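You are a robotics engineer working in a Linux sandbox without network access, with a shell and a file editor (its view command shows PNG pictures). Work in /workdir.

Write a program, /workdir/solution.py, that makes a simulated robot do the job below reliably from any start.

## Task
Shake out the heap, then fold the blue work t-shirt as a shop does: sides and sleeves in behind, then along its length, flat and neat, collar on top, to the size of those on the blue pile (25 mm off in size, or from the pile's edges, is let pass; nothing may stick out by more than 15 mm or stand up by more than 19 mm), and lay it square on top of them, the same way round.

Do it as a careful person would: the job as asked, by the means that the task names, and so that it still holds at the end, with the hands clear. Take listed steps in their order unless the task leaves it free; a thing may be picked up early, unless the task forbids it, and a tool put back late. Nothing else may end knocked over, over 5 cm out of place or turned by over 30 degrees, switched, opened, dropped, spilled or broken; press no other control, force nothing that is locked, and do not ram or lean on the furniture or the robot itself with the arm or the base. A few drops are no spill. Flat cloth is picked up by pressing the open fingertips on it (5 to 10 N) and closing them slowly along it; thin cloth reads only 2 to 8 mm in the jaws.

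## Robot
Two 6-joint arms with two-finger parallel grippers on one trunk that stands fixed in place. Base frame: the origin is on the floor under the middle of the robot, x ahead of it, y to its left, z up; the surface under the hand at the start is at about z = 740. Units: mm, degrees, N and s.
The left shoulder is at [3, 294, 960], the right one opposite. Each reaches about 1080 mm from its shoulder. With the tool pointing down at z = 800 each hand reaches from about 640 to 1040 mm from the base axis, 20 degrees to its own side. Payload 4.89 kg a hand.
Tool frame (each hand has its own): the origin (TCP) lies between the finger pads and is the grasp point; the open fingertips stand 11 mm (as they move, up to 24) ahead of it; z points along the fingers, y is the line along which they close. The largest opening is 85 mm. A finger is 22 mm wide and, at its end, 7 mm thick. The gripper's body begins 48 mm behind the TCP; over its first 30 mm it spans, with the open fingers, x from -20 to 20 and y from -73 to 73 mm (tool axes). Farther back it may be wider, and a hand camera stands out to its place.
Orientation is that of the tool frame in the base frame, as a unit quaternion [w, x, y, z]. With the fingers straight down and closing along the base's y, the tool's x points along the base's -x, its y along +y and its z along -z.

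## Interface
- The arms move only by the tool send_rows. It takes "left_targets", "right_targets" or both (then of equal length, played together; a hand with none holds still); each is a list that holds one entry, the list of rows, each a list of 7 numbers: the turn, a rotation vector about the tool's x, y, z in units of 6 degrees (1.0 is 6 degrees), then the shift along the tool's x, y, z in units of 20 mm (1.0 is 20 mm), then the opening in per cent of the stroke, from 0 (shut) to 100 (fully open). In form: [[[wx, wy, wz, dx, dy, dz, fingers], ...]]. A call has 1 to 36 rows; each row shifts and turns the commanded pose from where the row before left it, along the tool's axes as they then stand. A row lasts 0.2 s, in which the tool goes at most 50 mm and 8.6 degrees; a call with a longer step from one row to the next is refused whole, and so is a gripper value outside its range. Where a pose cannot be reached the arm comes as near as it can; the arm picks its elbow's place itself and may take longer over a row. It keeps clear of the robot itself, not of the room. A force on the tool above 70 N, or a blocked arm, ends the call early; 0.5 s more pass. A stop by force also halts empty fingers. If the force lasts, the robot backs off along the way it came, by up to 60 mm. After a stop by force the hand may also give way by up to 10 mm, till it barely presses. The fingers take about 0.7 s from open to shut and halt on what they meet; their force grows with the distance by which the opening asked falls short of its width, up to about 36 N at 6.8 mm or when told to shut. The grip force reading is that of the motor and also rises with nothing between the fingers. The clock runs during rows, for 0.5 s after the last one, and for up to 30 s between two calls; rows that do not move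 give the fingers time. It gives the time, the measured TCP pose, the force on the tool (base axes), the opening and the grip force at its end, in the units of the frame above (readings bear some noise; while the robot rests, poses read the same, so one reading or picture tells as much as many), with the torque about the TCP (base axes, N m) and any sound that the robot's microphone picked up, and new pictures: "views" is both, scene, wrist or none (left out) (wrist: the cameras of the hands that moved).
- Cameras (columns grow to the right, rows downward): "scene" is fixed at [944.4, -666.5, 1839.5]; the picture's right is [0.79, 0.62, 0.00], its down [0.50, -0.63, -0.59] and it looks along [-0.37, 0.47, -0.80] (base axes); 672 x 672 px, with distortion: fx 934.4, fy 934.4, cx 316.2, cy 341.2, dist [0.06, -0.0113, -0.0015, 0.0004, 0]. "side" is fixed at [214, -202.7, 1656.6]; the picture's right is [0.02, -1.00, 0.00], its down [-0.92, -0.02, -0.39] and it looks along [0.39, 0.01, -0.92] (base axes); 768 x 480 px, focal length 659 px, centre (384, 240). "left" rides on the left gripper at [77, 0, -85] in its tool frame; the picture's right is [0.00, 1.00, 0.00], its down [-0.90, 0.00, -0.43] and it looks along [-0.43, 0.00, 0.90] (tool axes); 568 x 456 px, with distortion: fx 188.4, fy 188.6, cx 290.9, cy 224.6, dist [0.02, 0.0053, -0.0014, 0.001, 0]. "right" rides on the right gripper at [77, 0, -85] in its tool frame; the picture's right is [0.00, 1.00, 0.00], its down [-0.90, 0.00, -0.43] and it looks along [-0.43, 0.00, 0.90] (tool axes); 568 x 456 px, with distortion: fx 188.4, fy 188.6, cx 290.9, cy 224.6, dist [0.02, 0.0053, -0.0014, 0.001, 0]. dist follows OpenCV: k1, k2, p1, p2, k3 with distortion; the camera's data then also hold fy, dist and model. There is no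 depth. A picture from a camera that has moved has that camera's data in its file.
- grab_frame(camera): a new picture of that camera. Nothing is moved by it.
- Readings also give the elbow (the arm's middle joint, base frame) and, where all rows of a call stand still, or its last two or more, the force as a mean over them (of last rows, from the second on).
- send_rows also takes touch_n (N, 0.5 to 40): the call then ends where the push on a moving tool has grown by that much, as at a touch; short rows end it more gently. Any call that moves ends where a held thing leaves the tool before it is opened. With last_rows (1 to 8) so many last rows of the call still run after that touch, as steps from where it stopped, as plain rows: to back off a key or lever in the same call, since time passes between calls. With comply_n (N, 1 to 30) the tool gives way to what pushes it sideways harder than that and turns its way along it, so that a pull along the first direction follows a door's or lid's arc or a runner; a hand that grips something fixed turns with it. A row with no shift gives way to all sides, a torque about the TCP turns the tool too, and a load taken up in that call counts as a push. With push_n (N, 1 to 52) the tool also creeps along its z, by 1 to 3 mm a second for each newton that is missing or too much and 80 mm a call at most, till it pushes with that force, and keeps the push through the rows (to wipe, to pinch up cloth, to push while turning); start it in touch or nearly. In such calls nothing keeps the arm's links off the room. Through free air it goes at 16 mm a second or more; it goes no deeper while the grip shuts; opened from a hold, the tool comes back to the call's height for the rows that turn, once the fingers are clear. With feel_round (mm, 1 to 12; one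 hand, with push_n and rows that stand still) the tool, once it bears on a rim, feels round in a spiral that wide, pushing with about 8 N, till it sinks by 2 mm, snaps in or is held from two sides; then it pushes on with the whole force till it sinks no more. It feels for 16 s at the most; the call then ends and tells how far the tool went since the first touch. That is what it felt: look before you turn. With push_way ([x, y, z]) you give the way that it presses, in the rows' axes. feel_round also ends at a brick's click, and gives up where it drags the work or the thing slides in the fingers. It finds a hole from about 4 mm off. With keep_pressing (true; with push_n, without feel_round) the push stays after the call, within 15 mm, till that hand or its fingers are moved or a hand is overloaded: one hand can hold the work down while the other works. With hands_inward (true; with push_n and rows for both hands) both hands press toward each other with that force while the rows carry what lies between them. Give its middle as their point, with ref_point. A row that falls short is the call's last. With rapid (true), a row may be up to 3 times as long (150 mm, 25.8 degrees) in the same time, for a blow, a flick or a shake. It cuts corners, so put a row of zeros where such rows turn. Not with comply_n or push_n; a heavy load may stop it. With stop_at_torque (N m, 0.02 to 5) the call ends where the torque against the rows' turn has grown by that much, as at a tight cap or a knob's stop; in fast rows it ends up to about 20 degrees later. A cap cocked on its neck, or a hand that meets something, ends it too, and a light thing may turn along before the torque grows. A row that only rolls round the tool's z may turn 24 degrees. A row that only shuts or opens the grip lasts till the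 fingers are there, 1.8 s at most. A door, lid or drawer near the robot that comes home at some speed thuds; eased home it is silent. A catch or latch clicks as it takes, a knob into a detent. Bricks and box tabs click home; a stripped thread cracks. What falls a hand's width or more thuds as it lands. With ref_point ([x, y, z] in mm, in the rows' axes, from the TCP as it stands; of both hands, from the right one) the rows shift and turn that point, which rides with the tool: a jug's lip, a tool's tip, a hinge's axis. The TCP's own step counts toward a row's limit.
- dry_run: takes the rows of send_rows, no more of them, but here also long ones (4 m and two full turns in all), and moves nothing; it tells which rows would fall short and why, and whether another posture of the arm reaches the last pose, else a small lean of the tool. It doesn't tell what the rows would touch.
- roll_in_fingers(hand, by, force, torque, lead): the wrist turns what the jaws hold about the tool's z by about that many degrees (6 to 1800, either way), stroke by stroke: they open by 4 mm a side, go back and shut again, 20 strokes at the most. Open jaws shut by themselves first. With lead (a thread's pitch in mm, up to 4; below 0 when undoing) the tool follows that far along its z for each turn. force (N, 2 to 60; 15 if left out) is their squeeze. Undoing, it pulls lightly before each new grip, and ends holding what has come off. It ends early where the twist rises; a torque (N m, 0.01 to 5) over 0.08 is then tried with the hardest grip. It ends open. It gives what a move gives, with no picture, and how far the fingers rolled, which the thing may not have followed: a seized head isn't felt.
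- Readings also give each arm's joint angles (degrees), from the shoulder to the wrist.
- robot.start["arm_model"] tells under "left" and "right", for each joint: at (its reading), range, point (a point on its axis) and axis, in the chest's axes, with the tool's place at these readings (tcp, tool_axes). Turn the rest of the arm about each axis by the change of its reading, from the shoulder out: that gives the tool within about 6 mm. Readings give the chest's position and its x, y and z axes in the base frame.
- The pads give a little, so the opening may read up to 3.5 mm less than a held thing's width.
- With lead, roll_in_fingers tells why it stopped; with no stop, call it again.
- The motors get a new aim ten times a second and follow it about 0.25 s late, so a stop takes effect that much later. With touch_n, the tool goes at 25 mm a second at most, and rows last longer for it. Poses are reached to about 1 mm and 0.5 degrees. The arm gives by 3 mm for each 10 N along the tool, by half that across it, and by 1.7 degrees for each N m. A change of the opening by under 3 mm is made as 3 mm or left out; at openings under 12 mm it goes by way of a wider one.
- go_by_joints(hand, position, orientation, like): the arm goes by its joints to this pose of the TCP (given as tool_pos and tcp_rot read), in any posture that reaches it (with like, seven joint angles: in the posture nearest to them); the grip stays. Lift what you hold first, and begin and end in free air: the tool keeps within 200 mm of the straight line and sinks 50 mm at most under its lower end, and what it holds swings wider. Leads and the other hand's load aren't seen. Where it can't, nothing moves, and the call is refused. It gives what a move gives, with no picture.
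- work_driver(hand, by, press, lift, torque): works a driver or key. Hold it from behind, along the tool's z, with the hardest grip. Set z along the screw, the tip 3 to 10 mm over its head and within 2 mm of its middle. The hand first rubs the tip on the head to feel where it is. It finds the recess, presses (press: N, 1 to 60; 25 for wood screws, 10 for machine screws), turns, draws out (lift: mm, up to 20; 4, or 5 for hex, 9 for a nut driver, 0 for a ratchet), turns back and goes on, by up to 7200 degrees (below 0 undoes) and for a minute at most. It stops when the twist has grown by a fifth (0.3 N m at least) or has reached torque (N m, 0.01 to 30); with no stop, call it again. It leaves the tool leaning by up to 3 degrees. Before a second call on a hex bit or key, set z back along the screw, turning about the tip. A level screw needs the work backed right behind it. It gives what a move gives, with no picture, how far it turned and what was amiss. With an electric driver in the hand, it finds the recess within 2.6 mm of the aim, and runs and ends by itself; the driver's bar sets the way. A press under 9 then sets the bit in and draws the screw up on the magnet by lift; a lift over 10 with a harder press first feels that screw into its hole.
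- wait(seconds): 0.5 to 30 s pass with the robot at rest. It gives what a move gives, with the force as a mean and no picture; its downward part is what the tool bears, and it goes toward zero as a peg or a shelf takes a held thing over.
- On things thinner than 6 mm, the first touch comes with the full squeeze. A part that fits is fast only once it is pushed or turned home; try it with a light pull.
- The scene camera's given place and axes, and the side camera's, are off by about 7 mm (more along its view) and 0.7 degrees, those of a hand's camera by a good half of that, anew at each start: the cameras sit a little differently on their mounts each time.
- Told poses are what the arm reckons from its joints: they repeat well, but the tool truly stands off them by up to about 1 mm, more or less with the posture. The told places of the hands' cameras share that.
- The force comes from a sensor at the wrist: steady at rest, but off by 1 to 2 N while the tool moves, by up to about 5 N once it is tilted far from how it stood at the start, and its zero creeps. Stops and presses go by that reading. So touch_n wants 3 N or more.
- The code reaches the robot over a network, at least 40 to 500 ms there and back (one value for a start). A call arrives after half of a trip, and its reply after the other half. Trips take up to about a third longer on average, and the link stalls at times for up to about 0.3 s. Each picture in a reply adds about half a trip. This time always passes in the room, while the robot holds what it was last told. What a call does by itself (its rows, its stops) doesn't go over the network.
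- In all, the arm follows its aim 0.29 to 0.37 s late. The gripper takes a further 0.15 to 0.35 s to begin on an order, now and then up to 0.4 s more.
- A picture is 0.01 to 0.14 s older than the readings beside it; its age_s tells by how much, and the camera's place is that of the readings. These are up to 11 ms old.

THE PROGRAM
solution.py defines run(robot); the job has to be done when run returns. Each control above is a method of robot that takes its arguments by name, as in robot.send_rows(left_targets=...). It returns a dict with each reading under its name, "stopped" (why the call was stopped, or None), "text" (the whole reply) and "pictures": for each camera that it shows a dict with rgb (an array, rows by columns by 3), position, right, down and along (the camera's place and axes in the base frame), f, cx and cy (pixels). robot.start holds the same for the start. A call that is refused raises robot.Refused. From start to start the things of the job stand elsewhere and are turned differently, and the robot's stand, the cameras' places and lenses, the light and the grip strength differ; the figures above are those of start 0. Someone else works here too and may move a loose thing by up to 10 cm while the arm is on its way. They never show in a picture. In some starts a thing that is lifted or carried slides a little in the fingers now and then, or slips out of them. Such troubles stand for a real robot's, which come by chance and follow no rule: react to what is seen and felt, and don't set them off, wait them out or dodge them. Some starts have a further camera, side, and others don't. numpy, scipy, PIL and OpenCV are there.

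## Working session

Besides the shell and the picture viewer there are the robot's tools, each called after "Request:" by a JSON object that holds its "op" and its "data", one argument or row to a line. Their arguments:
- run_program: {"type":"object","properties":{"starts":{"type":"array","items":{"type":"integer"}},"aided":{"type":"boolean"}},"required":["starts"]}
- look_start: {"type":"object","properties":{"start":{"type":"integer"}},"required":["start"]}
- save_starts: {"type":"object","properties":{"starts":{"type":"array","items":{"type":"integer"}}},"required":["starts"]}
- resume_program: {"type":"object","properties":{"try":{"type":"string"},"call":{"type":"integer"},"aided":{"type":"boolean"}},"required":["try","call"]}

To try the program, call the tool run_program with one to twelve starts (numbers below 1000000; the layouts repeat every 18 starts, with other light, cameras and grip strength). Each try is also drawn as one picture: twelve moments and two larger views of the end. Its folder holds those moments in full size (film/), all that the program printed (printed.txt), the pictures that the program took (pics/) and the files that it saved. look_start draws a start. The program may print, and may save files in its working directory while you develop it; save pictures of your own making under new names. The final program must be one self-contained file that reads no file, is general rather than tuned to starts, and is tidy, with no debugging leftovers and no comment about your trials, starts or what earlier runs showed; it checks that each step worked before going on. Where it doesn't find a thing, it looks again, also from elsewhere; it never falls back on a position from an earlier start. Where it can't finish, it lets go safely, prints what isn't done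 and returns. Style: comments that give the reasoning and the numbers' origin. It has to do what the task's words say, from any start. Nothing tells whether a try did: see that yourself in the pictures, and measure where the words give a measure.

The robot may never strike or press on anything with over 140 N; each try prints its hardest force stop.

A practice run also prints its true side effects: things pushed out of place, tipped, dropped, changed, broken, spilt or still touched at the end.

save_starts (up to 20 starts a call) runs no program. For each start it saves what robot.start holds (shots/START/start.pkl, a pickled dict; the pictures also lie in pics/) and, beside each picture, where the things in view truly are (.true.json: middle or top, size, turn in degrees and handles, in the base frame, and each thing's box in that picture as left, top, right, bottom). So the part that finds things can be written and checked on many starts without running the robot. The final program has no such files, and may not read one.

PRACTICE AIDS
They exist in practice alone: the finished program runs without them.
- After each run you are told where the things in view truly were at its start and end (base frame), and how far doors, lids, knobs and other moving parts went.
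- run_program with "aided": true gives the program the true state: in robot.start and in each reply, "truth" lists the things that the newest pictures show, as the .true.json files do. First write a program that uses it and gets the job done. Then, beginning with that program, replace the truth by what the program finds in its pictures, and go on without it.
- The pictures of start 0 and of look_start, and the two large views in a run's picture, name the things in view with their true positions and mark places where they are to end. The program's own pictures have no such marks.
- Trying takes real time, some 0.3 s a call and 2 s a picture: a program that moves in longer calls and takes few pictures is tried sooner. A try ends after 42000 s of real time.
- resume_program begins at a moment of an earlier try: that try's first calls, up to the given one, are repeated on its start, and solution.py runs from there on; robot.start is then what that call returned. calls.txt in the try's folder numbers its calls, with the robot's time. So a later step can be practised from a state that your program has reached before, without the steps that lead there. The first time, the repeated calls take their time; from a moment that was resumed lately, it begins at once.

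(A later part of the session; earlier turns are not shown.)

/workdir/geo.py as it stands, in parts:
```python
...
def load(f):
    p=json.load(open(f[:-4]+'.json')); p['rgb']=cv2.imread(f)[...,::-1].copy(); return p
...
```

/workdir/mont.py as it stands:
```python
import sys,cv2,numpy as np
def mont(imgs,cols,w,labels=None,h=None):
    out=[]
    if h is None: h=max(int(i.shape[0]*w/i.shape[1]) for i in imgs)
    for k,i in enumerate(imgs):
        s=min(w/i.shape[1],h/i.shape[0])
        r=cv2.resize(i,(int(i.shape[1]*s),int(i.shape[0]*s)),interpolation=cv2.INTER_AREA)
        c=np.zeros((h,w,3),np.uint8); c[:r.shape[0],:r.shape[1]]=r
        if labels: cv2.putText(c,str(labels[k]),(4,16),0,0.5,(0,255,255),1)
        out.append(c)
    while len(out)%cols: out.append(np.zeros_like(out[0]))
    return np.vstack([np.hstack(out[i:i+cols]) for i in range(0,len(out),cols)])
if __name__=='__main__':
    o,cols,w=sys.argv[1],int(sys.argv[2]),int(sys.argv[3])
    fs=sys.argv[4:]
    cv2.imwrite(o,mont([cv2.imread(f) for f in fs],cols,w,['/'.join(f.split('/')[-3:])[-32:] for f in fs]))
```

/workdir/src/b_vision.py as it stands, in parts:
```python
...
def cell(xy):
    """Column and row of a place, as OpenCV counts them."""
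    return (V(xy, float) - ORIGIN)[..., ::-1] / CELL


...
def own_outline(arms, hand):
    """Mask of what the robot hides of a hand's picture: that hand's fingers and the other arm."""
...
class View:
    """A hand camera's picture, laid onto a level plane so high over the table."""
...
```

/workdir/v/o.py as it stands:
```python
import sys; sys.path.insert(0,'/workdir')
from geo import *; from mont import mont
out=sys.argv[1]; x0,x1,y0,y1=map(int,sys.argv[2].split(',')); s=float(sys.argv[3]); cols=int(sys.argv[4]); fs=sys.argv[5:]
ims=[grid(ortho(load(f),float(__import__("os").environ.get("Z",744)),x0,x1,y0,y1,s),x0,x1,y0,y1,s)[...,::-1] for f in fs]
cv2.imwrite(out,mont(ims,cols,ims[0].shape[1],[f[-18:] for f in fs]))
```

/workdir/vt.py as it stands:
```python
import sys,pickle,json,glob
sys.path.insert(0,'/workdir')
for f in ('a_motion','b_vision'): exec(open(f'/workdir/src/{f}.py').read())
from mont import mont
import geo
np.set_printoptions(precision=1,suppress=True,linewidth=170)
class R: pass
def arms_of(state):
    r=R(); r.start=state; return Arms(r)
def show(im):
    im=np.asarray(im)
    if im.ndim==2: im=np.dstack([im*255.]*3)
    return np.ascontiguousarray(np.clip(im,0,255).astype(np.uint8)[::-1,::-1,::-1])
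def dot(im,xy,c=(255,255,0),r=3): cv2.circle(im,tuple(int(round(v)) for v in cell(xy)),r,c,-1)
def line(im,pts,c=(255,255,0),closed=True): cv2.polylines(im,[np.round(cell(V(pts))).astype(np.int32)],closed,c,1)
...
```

Request:
{"op": "run_program", "data": {
  "starts": [9,10,11,12,13,14,15,16,17],
  "aided": true
}}

```text
start 9: the program ran to its end; ended at 10 s after 3 calls; force stops 0; side effects: none; picture: runs/018_start9/film.png
truly, at the start (base frame, mm): blue work t-shirt middle [551.0, -104.0, 780.0], its own corners (two of the hem, then the upper outer ends) [[436.0, -74.0, 742.0], [565.0, -88.0, 741.0], [431.0, -190.0, 741.0], [491.0, -23.0, 741.0]], the middle of its top edge [677.0, -154.0, 745.0], 13% lying open; folded blue work t-shirt middle [523.0, -349.0, 769.0], turned -87.0 degrees; folded blue work t-shirt middle [528.0, -354.0, 749.0], turned -89.0 degrees
truly, at the end (base frame, mm): blue work t-shirt middle [551.0, -104.0, 780.0], its own corners (two of the hem, then the upper outer ends) [[436.0, -74.0, 742.0], [565.0, -88.0, 741.0], [431.0, -190.0, 741.0], [491.0, -23.0, 741.0]], the middle of its top edge [677.0, -154.0, 745.0], 13% lying open; folded blue work t-shirt middle [523.0, -349.0, 769.0], turned -87.0 degrees; folded blue work t-shirt middle [528.0, -354.0, 749.0], turned -89.0 degrees
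start 23:45:41
-- rows 8 {'room': 28, 'limits': 115, 'arms': 356} cpu 0.01 maxlean {'left': 10, 'right': 10}
   real 2.4 clock 2.8  
   left is [ 400.   144.  1259.8] err [ 0.   0.  -0.2] F [1.8, -0.8, -1.0] w 50.3 0.0
   right is [ 399.8 -355.7 1260. ] err [-0.2  0.3  0. ] F [0.2, -0.4, 0.0] w 50.3 0.0
   truth [[436, -74, 742], [565, -88, 741], [431, -190, 741], [491, -23, 741]] neck [677.0, -154.0, 745.0] open 0.13 top 877.0
[274. 442.]
-- rows 3 {'room': 146, 'limits': 150, 'arms': 383} cpu 0.01 maxlean {'left': 10, 'right': 10}
   real 2.2 clock 5.1  
   left is [ 513.9  192.5 1290.3] err [-0.1  0.5  0.3] F [1.0, -0.7, -0.4] w 50.3 0.0
   right is [ 513.8 -388.  1290.1] err [-0.2  0.   0.1] F [-0.4, 0.3, 0.2] w 50.3 0.0
   truth [[436, -74, 742], [565, -88, 741], [431, -190, 741], [491, -23, 741]] neck [677.0, -154.0, 745.0] open 0.13 top 877.0
[286. 442.]
-- rows 9 {'room': 81, 'limits': 195, 'arms': 246} cpu 0.02 maxlean {'left': 7, 'right': 12}
   real 3.0 clock 9.0  
   left is [ 471.3 -124.6 1068.9] err [ 0.3 -0.6 -1.1] F [0.3, 0.0, 0.1] w 50.3 0.0
   right is [ 514.4 -488.4 1240.4] err [ 0.4 -0.4  0.4] F [-0.1, -0.1, 0.1] w 50.3 0.1
   truth [[436, -74, 742], [565, -88, 741], [431, -190, 741], [491, -23, 741]] neck [677.0, -154.0, 745.0] open 0.13 top 877.0
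end 23:45:49

start 10: the program ran to its end; ended at 7 s after 3 calls; force stops 0; side effects: none; picture: runs/018_start10/film.png
truly, at the start (base frame, mm): blue work t-shirt middle [624.0, 47.0, 780.0], its own corners (two of the hem, then the upper outer ends) [[508.0, 72.0, 742.0], [638.0, 64.0, 742.0], [508.0, -44.0, 741.0], [561.0, 126.0, 741.0]], the middle of its top edge [753.0, 4.0, 745.0], 13% lying open; folded blue work t-shirt middle [578.0, -330.0, 769.0], turned -80.0 degrees; folded blue work t-shirt middle [583.0, -329.0, 749.0], turned -82.0 degrees
truly, at the end (base frame, mm): blue work t-shirt middle [624.0, 47.0, 780.0], its own corners (two of the hem, then the upper outer ends) [[508.0, 72.0, 742.0], [638.0, 64.0, 742.0], [508.0, -44.0, 741.0], [561.0, 126.0, 741.0]], the middle of its top edge [753.0, 4.0, 745.0], 13% lying open
start 23:45:26
-- rows 6 {'room': 83, 'limits': 129, 'arms': 353} cpu 0.01 maxlean {'left': 10, 'right': 10}
   real 2.4 clock 2.2  
   left is [ 399.7  194.4 1259.9] err [-0.3  0.4 -0.1] F [0.5, -0.5, -0.2] w 50.4 0.0
   right is [ 399.6 -306.6 1259.9] err [-0.4 -0.6 -0.1] F [-0.6, 0.5, -0.7] w 50.4 0.0
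   truth [[508, 72, 742], [638, 64, 742], [508, -44, 741], [561, 126, 741]] neck [753.0, 4.0, 745.0] open 0.13 top 877.0
[326. 492.]
-- rows 4 {'room': 129, 'limits': 161, 'arms': 377} cpu 0.01 maxlean {'left': 12, 'right': 12}
   real 2.0 clock 4.2  
   left is [ 565.7  241.7 1289.7] err [-0.3 -0.3 -0.3] F [0.5, -0.2, -0.5] w 50.4 0.0
   right is [ 566.2 -337.7 1290. ] err [0.2 0.3 0. ] F [0.4, 0.8, -0.5] w 50.4 0.0
   truth [[508, 72, 742], [638, 64, 742], [508, -44, 741], [561, 126, 741]] neck [753.0, 4.0, 745.0] open 0.13 top 877.0
[342. 498.]
-- rows 8 {'room': 57, 'limits': 200, 'arms': 346} cpu 0.01 maxlean {'left': 7, 'right': 12}
   real 2.6 clock 7.1  
   left is [ 544.9   27.6 1069. ] err [ 0.9  0.6 -1. ] F [0.3, 0.1, 0.2] w 50.4 0.0
   right is [ 565.7 -438.1 1240.5] err [-0.3 -0.1  0.5] F [-0.2, 0.9, -1.0] w 50.4 0.0
   truth [[508, 72, 742], [638, 64, 742], [508, -44, 741], [561, 126, 741]] neck [753.0, 4.0, 745.0] open 0.13 top 877.0
end 23:45:34

start 11: the program ran to its end; ended at 8 s after 3 calls; force stops 0; side effects: none; picture: runs/018_start11/film.png
truly, at the start (base frame, mm): blue work t-shirt middle [454.0, -151.0, 780.0], its own corners (two of the hem, then the upper outer ends) [[335.0, -158.0, 742.0], [463.0, -131.0, 742.0], [366.0, -269.0, 741.0], [372.0, -92.0, 741.0]], the middle of its top edge [589.0, -159.0, 745.0], 13% lying open; folded blue work t-shirt middle [439.0, -493.0, 769.0], turned -89.0 degrees; folded blue work t-shirt middle [445.0, -500.0, 749.0], turned -92.0 degrees
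truly, at the end (base frame, mm): blue work t-shirt middle [454.0, -151.0, 780.0], its own corners (two of the hem, then the upper outer ends) [[335.0, -158.0, 742.0], [463.0, -131.0, 742.0], [366.0, -269.0, 741.0], [372.0, -92.0, 741.0]], the middle of its top edge [589.0, -159.0, 745.0], 13% lying open; folded blue work t-shirt middle [439.0, -493.0, 769.0], turned -89.0 degrees
start 23:45:27
-- rows 8 {'room': 61, 'limits': 108, 'arms': 356} cpu 0.01 maxlean {'left': 10, 'right': 10}
   real 2.8 clock 2.8  
   left is [ 399.6   92.1 1260. ] err [-0.4  0.1  0. ] F [0.4, -0.6, -0.5] w 50.4 0.0
   right is [ 400.2 -407.8 1260. ] err [0.2 0.2 0. ] F [-0.7, 0.3, -0.1] w 50.4 0.0
   truth [[335, -158, 742], [463, -131, 742], [366, -269, 741], [372, -92, 741]] neck [589.0, -159.0, 745.0] open 0.13 top 877.0
[220. 390.]
-- rows 2 {'room': 171, 'limits': 138, 'arms': 396} cpu 0.0 maxlean {'left': 10, 'right': 10}
   real 1.6 clock 4.5  
   left is [ 460.3  139.9 1289.4] err [ 0.3 -0.1 -0.6] F [0.0, -0.2, 0.0] w 50.4 0.0
   right is [ 460.  -440.4 1290.5] err [ 0.  -0.4  0.5] F [-0.7, 0.3, -0.3] w 50.4 0.0
   truth [[335, -158, 742], [463, -131, 742], [366, -269, 741], [372, -92, 741]] neck [589.0, -159.0, 745.0] open 0.13 top 877.0
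[226. 390.]
-- rows 9 {'room': 113, 'limits': 164, 'arms': 135} cpu 0.02 maxlean {'left': 7, 'right': 12}
   real 2.6 clock 7.7  
   left is [ 374.2 -169.9 1068.1] err [ 0.2  1.1 -1.9] F [-0.5, 0.3, 0.5] w 50.4 0.1
   right is [ 460.5 -540.3 1240. ] err [ 0.5 -0.3  0. ] F [-0.9, 0.7, -0.2] w 50.4 0.0
   truth [[335, -158, 742], [463, -131, 742], [366, -269, 741], [372, -92, 741]] neck [589.0, -159.0, 745.0] open 0.13 top 877.0
end 23:45:35

start 12: the program ran to its end; ended at 8 s after 3 calls; force stops 0; side effects: none; picture: runs/018_start12/film.png
truly, at the start (base frame, mm): blue work t-shirt middle [471.0, -233.0, 780.0], its own corners (two of the hem, then the upper outer ends) [[359.0, -273.0, 742.0], [474.0, -211.0, 742.0], [420.0, -371.0, 741.0], [376.0, -199.0, 741.0]], the middle of its top edge [603.0, -202.0, 745.0], 13% lying open; folded blue work t-shirt middle [446.0, -572.0, 769.0], turned -87.0 degrees; folded blue work t-shirt middle [451.0, -578.0, 749.0], turned -90.0 degrees
truly, at the end (base frame, mm): blue work t-shirt middle [471.0, -233.0, 780.0], its own corners (two of the hem, then the upper outer ends) [[359.0, -273.0, 742.0], [474.0, -211.0, 742.0], [420.0, -371.0, 741.0], [376.0, -199.0, 741.0]], the middle of its top edge [603.0, -202.0, 745.0], 13% lying open; folded blue work t-shirt middle [446.0, -572.0, 769.0], turned -87.0 degrees
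start 23:45:40
-- rows 4 {'room': 86, 'limits': 120, 'arms': 264} cpu 0.01 maxlean {'left': 10, 'right': 10}
   real 2.1 clock 1.9  
   left is [ 400.1   -3.7 1260. ] err [0.1 0.3 0. ] F [0.0, 0.0, 0.3] w 50.4 0.0
   right is [ 400.  -504.1 1260.5] err [ 0.  -0.1  0.5] F [0.5, 0.1, -0.6] w 49.9 0.1
   truth [[359, -273, 742], [474, -211, 742], [420, -371, 741], [376, -199, 741]] neck [603.0, -202.0, 745.0] open 0.13 top 877.0
[228. 294.]
-- rows 2 {'room': 141, 'limits': 157, 'arms': 302} cpu 0.01 maxlean {'left': 10, 'right': 10}
   real 1.9 clock 3.9  
   left is [ 468.2   44.1 1290.1] err [0.2 0.1 0.1] F [-0.1, 0.0, 0.0] w 50.4 0.0
   right is [ 468.5 -535.6 1290.3] err [0.5 0.4 0.3] F [0.2, 0.2, -0.1] w 50.4 0.1
   truth [[359, -273, 742], [474, -211, 742], [420, -371, 741], [376, -199, 741]] neck [603.0, -202.0, 745.0] open 0.13 top 877.0
[238. 280.]
-- rows 9 {'room': 140, 'limits': 173, 'arms': 94} cpu 0.02 maxlean {'left': 6, 'right': 12}
   real 2.7 clock 7.2  
   left is [ 391.2 -253.2 1068.3] err [ 0.2 -0.2 -1.7] F [0.1, 0.0, 0.2] w 50.4 0.0
   right is [ 467.8 -636.8 1239.8] err [-0.2 -0.8 -0.2] F [0.6, 0.0, -0.1] w 50.4 0.0
   truth [[359, -273, 742], [474, -211, 742], [420, -371, 741], [376, -199, 741]] neck [603.0, -202.0, 745.0] open 0.13 top 877.0
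end 23:45:48

start 13: the program ran to its end; ended at 8 s after 3 calls; force stops 0; side effects: none; picture: runs/018_start13/film.png
truly, at the start (base frame, mm): blue work t-shirt middle [669.0, 26.0, 780.0], its own corners (two of the hem, then the upper outer ends) [[552.0, 49.0, 742.0], [683.0, 44.0, 742.0], [555.0, -67.0, 741.0], [604.0, 104.0, 741.0]], the middle of its top edge [798.0, -15.0, 745.0], 13% lying open; folded blue work t-shirt middle [577.0, -324.0, 769.0], turned -83.0 degrees; folded blue work t-shirt middle [581.0, -325.0, 749.0], turned -86.0 degrees
truly, at the end (base frame, mm): blue work t-shirt middle [669.0, 26.0, 780.0], its own corners (two of the hem, then the upper outer ends) [[552.0, 49.0, 742.0], [683.0, 44.0, 742.0], [555.0, -67.0, 741.0], [604.0, 104.0, 741.0]], the middle of its top edge [798.0, -15.0, 745.0], 13% lying open; folded blue work t-shirt middle [577.0, -324.0, 769.0], turned -83.0 degrees
start 23:45:25
-- rows 6 {'room': 130, 'limits': 133, 'arms': 234} cpu 0.02 maxlean {'left': 10, 'right': 10}
   real 2.2 clock 2.3  
   left is [ 399.   203.8 1259.8] err [-1.  -0.2 -0.2] F [0.1, 0.3, -0.9] w 50.5 0.2
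   right is [ 399.5 -295.5 1260.5] err [-0.5  0.5  0.5] F [-0.8, -0.1, -0.1] w 50.5 0.0
   truth [[552, 49, 742], [683, 44, 742], [555, -67, 741], [604, 104, 741]] neck [798.0, -15.0, 745.0] open 0.13 top 877.0
[322. 502.]
-- rows 4 {'room': 127, 'limits': 164, 'arms': 376} cpu 0.01 maxlean {'left': 12, 'right': 12}
   real 2.4 clock 4.3  
   left is [ 563.2  252.1 1289.7] err [ 1.2  0.1 -0.3] F [-0.5, 0.2, -0.2] w 50.5 0.0
   right is [ 562.8 -328.6 1289.4] err [ 0.8 -0.6 -0.6] F [-0.9, 0.0, -0.1] w 50.5 0.2
   truth [[552, 49, 742], [683, 44, 742], [555, -67, 741], [604, 104, 741]] neck [798.0, -15.0, 745.0] open 0.13 top 877.0
[336. 500.]
-- rows 8 {'room': 54, 'limits': 201, 'arms': 316} cpu 0.01 maxlean {'left': 7, 'right': 12}
   real 2.6 clock 7.4  
   left is [ 589.2    5.9 1068.6] err [ 0.2 -0.1 -1.4] F [-0.2, 1.1, 0.0] w 50.5 0.1
   right is [ 561.9 -428.4 1240.7] err [-0.1 -0.4  0.7] F [-0.8, 0.2, 0.3] w 50.5 0.0
   truth [[552, 49, 742], [683, 44, 742], [555, -67, 741], [604, 104, 741]] neck [798.0, -15.0, 745.0] open 0.13 top 877.0
end 23:45:33

start 14: the program ran to its end; ended at 8 s after 3 calls; force stops 0; side effects: none; picture: runs/018_start14/film.png
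truly, at the start (base frame, mm): blue work t-shirt middle [515.0, 39.0, 780.0], its own corners (two of the hem, then the upper outer ends) [[396.0, 34.0, 742.0], [524.0, 59.0, 742.0], [426.0, -78.0, 741.0], [434.0, 99.0, 741.0]], the middle of its top edge [650.0, 29.0, 745.0], 13% lying open; folded blue work t-shirt middle [468.0, -309.0, 769.0], turned -96.0 degrees; folded blue work t-shirt middle [472.0, -323.0, 749.0], turned -99.0 degrees
truly, at the end (base frame, mm): blue work t-shirt middle [515.0, 39.0, 780.0], its own corners (two of the hem, then the upper outer ends) [[396.0, 34.0, 742.0], [524.0, 59.0, 742.0], [426.0, -78.0, 741.0], [434.0, 99.0, 741.0]], the middle of its top edge [650.0, 29.0, 745.0], 13% lying open; folded blue work t-shirt middle [468.0, -309.0, 769.0], turned -96.0 degrees
start 23:45:41
-- rows 6 {'room': 116, 'limits': 128, 'arms': 329} cpu 0.01 maxlean {'left': 10, 'right': 10}
   real 2.2 clock 2.2  
   left is [ 399.4  192.4 1259.9] err [-0.6  0.4 -0.1] F [0.5, 0.6, 0.4] w 50.4 0.0
   right is [ 400.1 -307.4 1260.2] err [0.1 0.6 0.2] F [0.7, 0.2, -0.1] w 50.4 0.0
   truth [[396, 34, 742], [524, 59, 742], [426, -78, 741], [434, 99, 741]] neck [650.0, 29.0, 745.0] open 0.13 top 877.0
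[220. 490.]
-- rows 2 {'room': 134, 'limits': 152, 'arms': 396} cpu 0.0 maxlean {'left': 10, 'right': 10}
   real 1.8 clock 4.0  
   left is [ 460.5  240.2 1290.4] err [0.5 0.2 0.4] F [0.5, 0.2, -0.4] w 50.4 0.1
   right is [ 460.3 -340.7 1290.1] err [ 0.3 -0.7  0.1] F [0.6, 0.3, 0.4] w 50.4 0.1
   truth [[396, 34, 742], [524, 59, 742], [426, -78, 741], [434, 99, 741]] neck [650.0, 29.0, 745.0] open 0.13 top 877.0
[240. 490.]
-- rows 8 {'room': 73, 'limits': 161, 'arms': 328} cpu 0.01 maxlean {'left': 7, 'right': 12}
   real 2.9 clock 7.1  
   left is [ 436.4   19.8 1068.2] err [ 1.4  0.8 -1.8] F [1.0, 0.7, -0.1] w 50.4 0.1
   right is [ 459.8 -439.7 1240.6] err [-0.2  0.3  0.6] F [0.7, 1.0, 0.5] w 50.4 0.0
   truth [[396, 34, 742], [524, 59, 742], [426, -78, 741], [434, 99, 741]] neck [650.0, 29.0, 745.0] open 0.13 top 877.0
end 23:45:48

start 15: the program ran to its end; ended at 8 s after 3 calls; force stops 0; side effects: none; picture: runs/018_start15/film.png
truly, at the start (base frame, mm): blue work t-shirt middle [564.0, -80.0, 780.0], its own corners (two of the hem, then the upper outer ends) [[453.0, -38.0, 742.0], [580.0, -65.0, 742.0], [435.0, -152.0, 741.0], [513.0, 7.0, 741.0]], the middle of its top edge [684.0, -143.0, 745.0], 13% lying open; folded blue work t-shirt middle [516.0, -371.0, 769.0], turned -98.0 degrees; folded blue work t-shirt middle [519.0, -383.0, 749.0], turned -100.0 degrees
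truly, at the end (base frame, mm): blue work t-shirt middle [564.0, -80.0, 780.0], its own corners (two of the hem, then the upper outer ends) [[453.0, -38.0, 742.0], [580.0, -65.0, 742.0], [435.0, -152.0, 741.0], [513.0, 7.0, 741.0]], the middle of its top edge [684.0, -143.0, 745.0], 13% lying open; folded blue work t-shirt middle [516.0, -371.0, 769.0], turned -98.0 degrees; folded blue work t-shirt middle [519.0, -383.0, 749.0], turned -100.0 degrees
start 23:45:27
-- rows 8 {'room': 70, 'limits': 113, 'arms': 356} cpu 0.01 maxlean {'left': 10, 'right': 10}
   real 2.7 clock 2.6  
   left is [ 399.8  136.6 1259.9] err [-0.2  0.6 -0.1] F [0.9, 0.0, 0.5] w 50.6 0.0
   right is [ 400.5 -363.7 1260.1] err [0.5 0.3 0.1] F [0.2, -0.1, -0.2] w 49.9 0.1
   truth [[453, -38, 742], [580, -65, 742], [435, -152, 741], [513, 7, 741]] neck [684.0, -143.0, 745.0] open 0.13 top 877.0
[274. 436.]
-- rows 3 {'room': 148, 'limits': 149, 'arms': 383} cpu 0.01 maxlean {'left': 10, 'right': 10}
   real 2.0 clock 4.7  
   left is [ 513.8  186.  1290.5] err [-0.2  0.   0.5] F [-0.5, -0.5, 1.0] w 50.6 0.0
   right is [ 513.2 -393.5 1290.7] err [-0.8  0.5  0.7] F [-0.6, 0.3, 0.9] w 50.6 0.1
   truth [[453, -38, 742], [580, -65, 742], [435, -152, 741], [513, 7, 741]] neck [684.0, -143.0, 745.0] open 0.13 top 877.0
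[298. 436.]
-- rows 9 {'room': 83, 'limits': 195, 'arms': 275} cpu 0.02 maxlean {'left': 7, 'right': 12}
   real 2.8 clock 8.0  
   left is [ 484.2 -100.  1068.9] err [ 0.2 -0.  -1.1] F [-0.2, 0.0, -0.1] w 50.6 0.1
   right is [ 514.5 -495.5 1238.7] err [ 0.5 -1.5 -1.3] F [-0.2, 0.0, 0.0] w 49.9 0.0
   truth [[453, -38, 742], [580, -65, 742], [435, -152, 741], [513, 7, 741]] neck [684.0, -143.0, 745.0] open 0.13 top 877.0
end 23:45:36

start 16: the program ran to its end; ended at 7 s after 3 calls; force stops 0; side effects: none; picture: runs/018_start16/film.png
truly, at the start (base frame, mm): blue work t-shirt middle [489.0, -77.0, 780.0], its own corners (two of the hem, then the upper outer ends) [[373.0, -47.0, 742.0], [503.0, -60.0, 742.0], [369.0, -163.0, 741.0], [428.0, 4.0, 741.0]], the middle of its top edge [615.0, -125.0, 745.0], 13% lying open; folded blue work t-shirt middle [465.0, -510.0, 769.0], turned -86.0 degrees; folded blue work t-shirt middle [470.0, -514.0, 749.0], turned -89.0 degrees
truly, at the end (base frame, mm): blue work t-shirt middle [489.0, -77.0, 780.0], its own corners (two of the hem, then the upper outer ends) [[373.0, -47.0, 742.0], [503.0, -60.0, 742.0], [369.0, -163.0, 741.0], [428.0, 4.0, 741.0]], the middle of its top edge [615.0, -125.0, 745.0], 13% lying open
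start 23:45:26
-- rows 6 {'room': 108, 'limits': 108, 'arms': 274} cpu 0.01 maxlean {'left': 10, 'right': 10}
   real 2.4 clock 2.3  
   left is [ 399.5   89.9 1260. ] err [-0.5 -0.1  0. ] F [0.3, 0.1, -0.3] w 50.3 0.0
   right is [ 399.9 -409.7 1259.9] err [-0.1  0.3 -0.1] F [-0.2, -0.5, -0.3] w 50.3 0.0
   truth [[373, -47, 742], [503, -60, 742], [369, -163, 741], [428, 4, 741]] neck [615.0, -125.0, 745.0] open 0.13 top 877.0
[230. 390.]
-- rows 2 {'room': 171, 'limits': 143, 'arms': 396} cpu 0.01 maxlean {'left': 10, 'right': 10}
   real 1.9 clock 4.1  
   left is [ 470.   140.6 1289.7] err [ 0.   0.6 -0.3] F [-0.1, -0.1, 0.0] w 50.3 0.1
   right is [ 470.2 -440.8 1289.7] err [ 0.2 -0.8 -0.3] F [0.2, 0.1, 0.0] w 50.3 0.1
   truth [[373, -47, 742], [503, -60, 742], [369, -163, 741], [428, 4, 741]] neck [615.0, -125.0, 745.0] open 0.13 top 877.0
[234. 390.]
-- rows 8 {'room': 110, 'limits': 177, 'arms': 205} cpu 0.01 maxlean {'left': 8, 'right': 12}
   real 2.7 clock 7.1  
   left is [ 409.5  -97.  1069.4] err [ 0.5  0.  -0.6] F [0.0, 0.3, -0.1] w 50.3 0.1
   right is [ 469.6 -540.4 1240. ] err [-0.4 -0.4  0. ] F [-0.6, -0.8, -0.2] w 50.3 0.1
   truth [[373, -47, 742], [503, -60, 742], [369, -163, 741], [428, 4, 741]] neck [615.0, -125.0, 745.0] open 0.13 top 877.0
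end 23:45:34

start 17: the program ran to its end; ended at 10 s after 3 calls; force stops 0; side effects: none; picture: runs/018_start17/film.png
truly, at the start (base frame, mm): blue work t-shirt middle [664.0, 1.0, 780.0], its own corners (two of the hem, then the upper outer ends) [[557.0, 53.0, 742.0], [681.0, 14.0, 742.0], [529.0, -59.0, 741.0], [621.0, 93.0, 741.0]], the middle of its top edge [778.0, -72.0, 745.0], 13% lying open; folded blue work t-shirt middle [627.0, -258.0, 769.0], turned -99.0 degrees; folded blue work t-shirt middle [630.0, -268.0, 749.0], turned -102.0 degrees
truly, at the end (base frame, mm): blue work t-shirt middle [664.0, 1.0, 780.0], its own corners (two of the hem, then the upper outer ends) [[557.0, 53.0, 742.0], [681.0, 14.0, 742.0], [529.0, -59.0, 741.0], [621.0, 93.0, 741.0]], the middle of its top edge [778.0, -72.0, 745.0], 13% lying open; folded blue work t-shirt middle [627.0, -258.0, 769.0], turned -99.0 degrees; folded blue work t-shirt middle [630.0, -268.0, 749.0], turned -102.0 degrees
start 23:45:28
-- rows 6 {'room': 58, 'limits': 152, 'arms': 356} cpu 0.01 maxlean {'left': 10, 'right': 10}
   real 2.8 clock 3.0  
   left is [ 400.8  247.8 1260. ] err [ 0.8 -0.2  0. ] F [-0.1, -0.2, 0.0] w 50.3 0.1
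   right is [ 401.3 -251.7 1260.1] err [1.3 0.3 0.1] F [0.1, -0.5, 0.0] w 50.3 0.0
   truth [[557, 53, 742], [681, 14, 742], [529, -59, 741], [621, 93, 741]] neck [778.0, -72.0, 745.0] open 0.13 top 877.0
[372. 544.]
-- rows 6 {'room': 110, 'limits': 179, 'arms': 369} cpu 0.01 maxlean {'left': 12, 'right': 12}
   real 2.6 clock 6.1  
   left is [ 610.4  293.4 1290.8] err [-1.6 -0.6  0.8] F [-0.1, -0.3, -0.5] w 50.3 0.1
   right is [ 609.6 -285.6 1289.9] err [-2.4  0.4 -0.1] F [-0.3, -0.2, 0.6] w 50.3 0.1
   truth [[557, 53, 742], [681, 14, 742], [529, -59, 741], [621, 93, 741]] neck [778.0, -72.0, 745.0] open 0.13 top 877.0
[376. 546.]
-- rows 9 {'room': 39, 'limits': 204, 'arms': 248} cpu 0.02 maxlean {'left': 7, 'right': 12}
   real 2.8 clock 9.8  
   left is [ 583.5  -17.7 1069.6] err [-0.5  1.3 -0.4] F [0.1, 0.3, 0.1] w 50.3 0.1
   right is [ 613.2 -385.7 1240.2] err [1.2 0.3 0.2] F [-1.0, -0.2, 0.2] w 50.3 0.1
   truth [[557, 53, 742], [681, 14, 742], [529, -59, 741], [621, 93, 741]] neck [778.0, -72.0, 745.0] open 0.13 top 877.0
end 23:45:37
```

```bash
cd /workdir && cat >> vt.py <<'EOF'
def survey(i,n): return arms_of(pickle.load(open(glob.glob(f'/workdir/runs/01[78]_start{i}/{n}.pkl')[0],'rb')))
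def crop(im,lo,hi):
    (c0,r0),(c1,r1)=cell(lo).astype(int),cell(hi).astype(int); return im[max(r0,0):r1,max(c0,0):c1]
EOF
python3 - <<'EOF'
from vt import *
ims=[]
for i in (0,9):
    A=survey(i,'b')
    for h in HANDS:
        v=View(A.last['pictures'][h],own_outline(A,h),0); ims.append(show(v.rgb*(0.4+0.6*v.seen[...,None])))
a=mont(ims,4,400)
ims=[]
for i in (0,1,5,8,9,12,15,17):
    A=survey(i,'c'); t=[o for o in A.last['truth'] if o['name'].startswith('blue')][0]; c=V(t['centre'][:2])
    v=View(A.last['pictures']['left'],own_outline(A,'left'),5); im=np.ascontiguousarray(v.rgb)
    for k in t['own_corners']: dot(im,k[:2],r=1)
    ims.append(cv2.resize(show(crop(im,c-200,c+200)),(400,400),interpolation=cv2.INTER_CUBIC))
cv2.imwrite('v/a.png',np.vstack([a,mont(ims,4,400)]))
EOF
```

```text
(no output)
```

View /workdir/v/a.png

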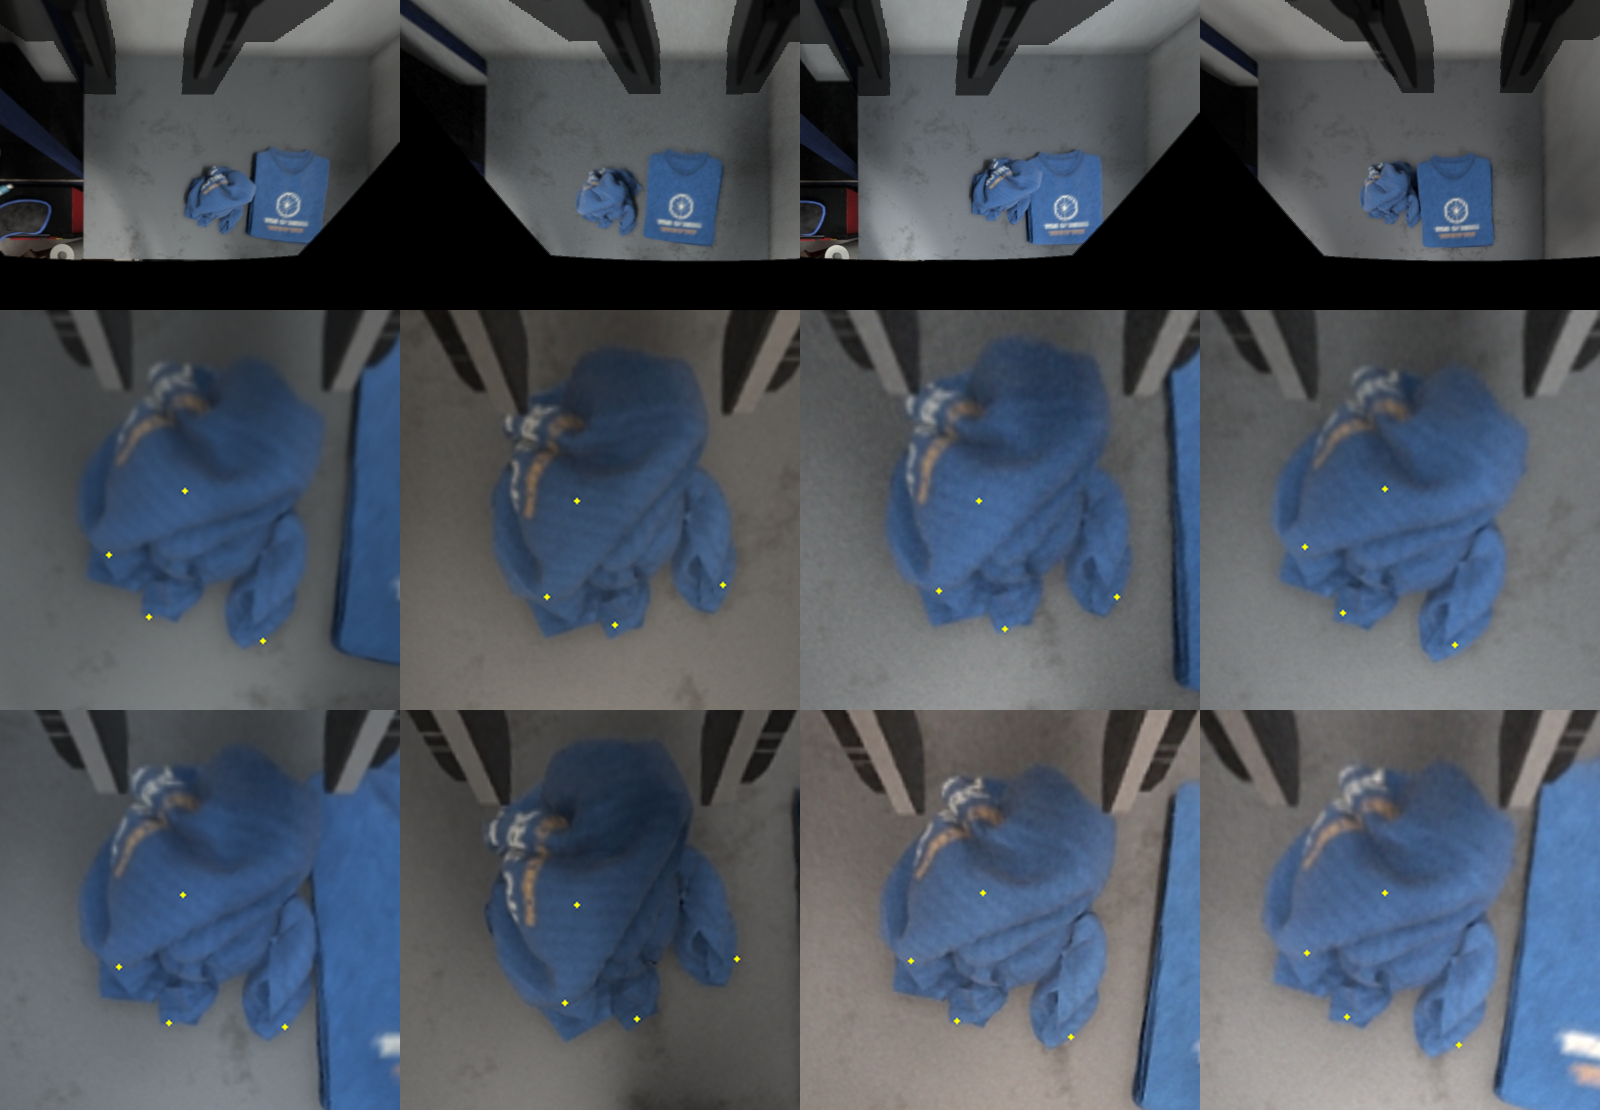

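```bash
cd /workdir && ls runs/008_start3/pics runs/008_start4/pics | grep png | tr '\n' ' '; echo; grep -v '^--' runs/008_start3/printed.txt | cut -c1-170 | grep -E 'truth|real' | head -40; python3 v/o.py v/a.png 200,1150,-650,620 3.2 4 runs/008_start3/pics/00[5-9]_right.png runs/008_start3/pics/016_right.png runs/008_start3/pics/028_{left,right}.png runs/008_start4/pics/00[5-9]_right.png runs/008_start4/pics/016_right.png  2>&1 | tail -1
```

```text
000_left.png 000_right.png 000_scene.png 000_side.png 006_left.png 006_right.png 007_right.png 008_right.png 011_left.png 011_right.png 013_side.png 016_left.png 016_right.png 017_side.png 018_right.png 019_right.png 022_left.png 022_right.png 024_side.png 025_left.png 025_right.png 027_side.png 028_left.png 028_right.png 029_side.png 000_left.png 000_right.png 000_scene.png 000_side.png 006_left.png 006_right.png 007_right.png 008_right.png 012_left.png 012_right.png 013_side.png 016_left.png 016_right.png 017_side.png 018_right.png 020_right.png 023_left.png 023_right.png 024_side.png 025_left.png 025_right.png 027_side.png 028_left.png 028_right.png 030_side.png 
   real 26.6 clock 3.9  
   truth [[440, 61, 742], [570, 59, 742], [444, -54, 746], [490, 117, 741]] neck [687.0, 3.0, 746.0] open 0.13 top 860.0
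   real 69.7 clock 7.1  
   truth [[440, 61, 742], [570, 58, 741], [456, -42, 749], [490, 117, 741]] neck [686.0, 1.0, 746.0] open 0.13 top 859.0
   real 151.0 clock 16.4  
   truth [[698, 44, 742], [694, 166, 767], [469, 435, 1051], [816, 59, 761]] neck [514.0, 232.0, 782.0] open 0.26 top 1065.0
   real 35.9 clock 19.2  
   truth [[696, 45, 741], [694, 166, 767], [468, 435, 1051], [816, 59, 761]] neck [514.0, 233.0, 782.0] open 0.26 top 1065.0
   real 123.7 clock 26.6  
   truth [[692, 53, 740], [699, 161, 765], [468, 435, 1051], [820, 59, 760]] neck [519.0, 223.0, 786.0] open 0.26 top 1065.0
   real 61.0 clock 31.6  
   truth [[652, -385, 1109], [672, -124, 1128], [648, 362, 1282], [643, -61, 769]] neck [688.0, 258.0, 962.0] open 0.12 top 1299.0
   real 14.5 clock 32.8 stopped in row 3 (left hand): the force on the tool changed by as much as was asked; the commanded pose now lies on the row's line, as far along a
   truth [[656, -384, 1110], [672, -128, 1133], [648, 365, 1283], [647, -71, 776]] neck [689.0, 253.0, 965.0] open 0.12 top 1301.0
   truth [[659, -383, 1109], [673, -125, 1132], [648, 365, 1283], [643, -63, 775]] neck [689.0, 256.0, 965.0] open 0.12 top 1301.0
   real 99.4 clock 42.7  
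   truth [[305, -35, 663], [461, 139, 758], [384, 507, 791], [816, 27, 747]] neck [716.0, 396.0, 742.0] open 0.61 top 808.0
   truth [[305, -35, 664], [461, 139, 758], [385, 507, 791], [816, 27, 747]] neck [716.0, 396.0, 742.0] open 0.61 top 808.0
   real 31.9 clock 46.2  
   truth [[305, -35, 664], [461, 139, 758], [384, 507, 791], [817, 27, 741]] neck [716.0, 396.0, 742.0] open 0.61 top 808.0
   real 29.8 clock 48.8  
   truth [[305, -44, 673], [463, 138, 757], [384, 507, 791], [803, 40, 741]] neck [719.0, 389.0, 742.0] open 0.61 top 808.0
   real 50.3 clock 53.4  
   truth [[653, -135, 815], [640, 321, 868], [648, 367, 1361], [650, -270, 1353]] neck [706.0, 49.0, 1222.0] open 0.15 top 1379.0
   real 21.3 clock 55.5 stopped in row 5 (left hand): the force on the tool changed by as much as was asked; the commanded pose now lies on the row's line, as far along a
   truth [[652, -138, 840], [666, 319, 883], [649, 395, 1360], [651, -297, 1353]] neck [704.0, 48.0, 1266.0] open 0.13 top 1378.0
   truth [[654, -136, 844], [663, 318, 886], [649, 395, 1360], [651, -297, 1354]] neck [711.0, 48.0, 1269.0] open 0.14 top 1378.0
   real 65.0 clock 62.0  
   truth [[888, -94, 743], [878, 378, 745], [396, 482, 752], [396, -209, 784]] neck [509.0, 133.0, 746.0] open 0.73 top 796.0
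   truth [[888, -94, 743], [878, 378, 745], [396, 482, 752], [396, -209, 785]] neck [509.0, 133.0, 746.0] open 0.73 top 796.0
   real 22.0 clock 66.7  
   truth [[891, -96, 743], [868, 376, 745], [405, 467, 753], [399, -216, 757]] neck [510.0, 121.0, 746.0] open 0.74 top 775.0
   truth [[891, -96, 743], [868, 376, 745], [405, 467, 753], [399, -216, 757]] neck [510.0, 121.0, 746.0] open 0.74 top 775.0
```

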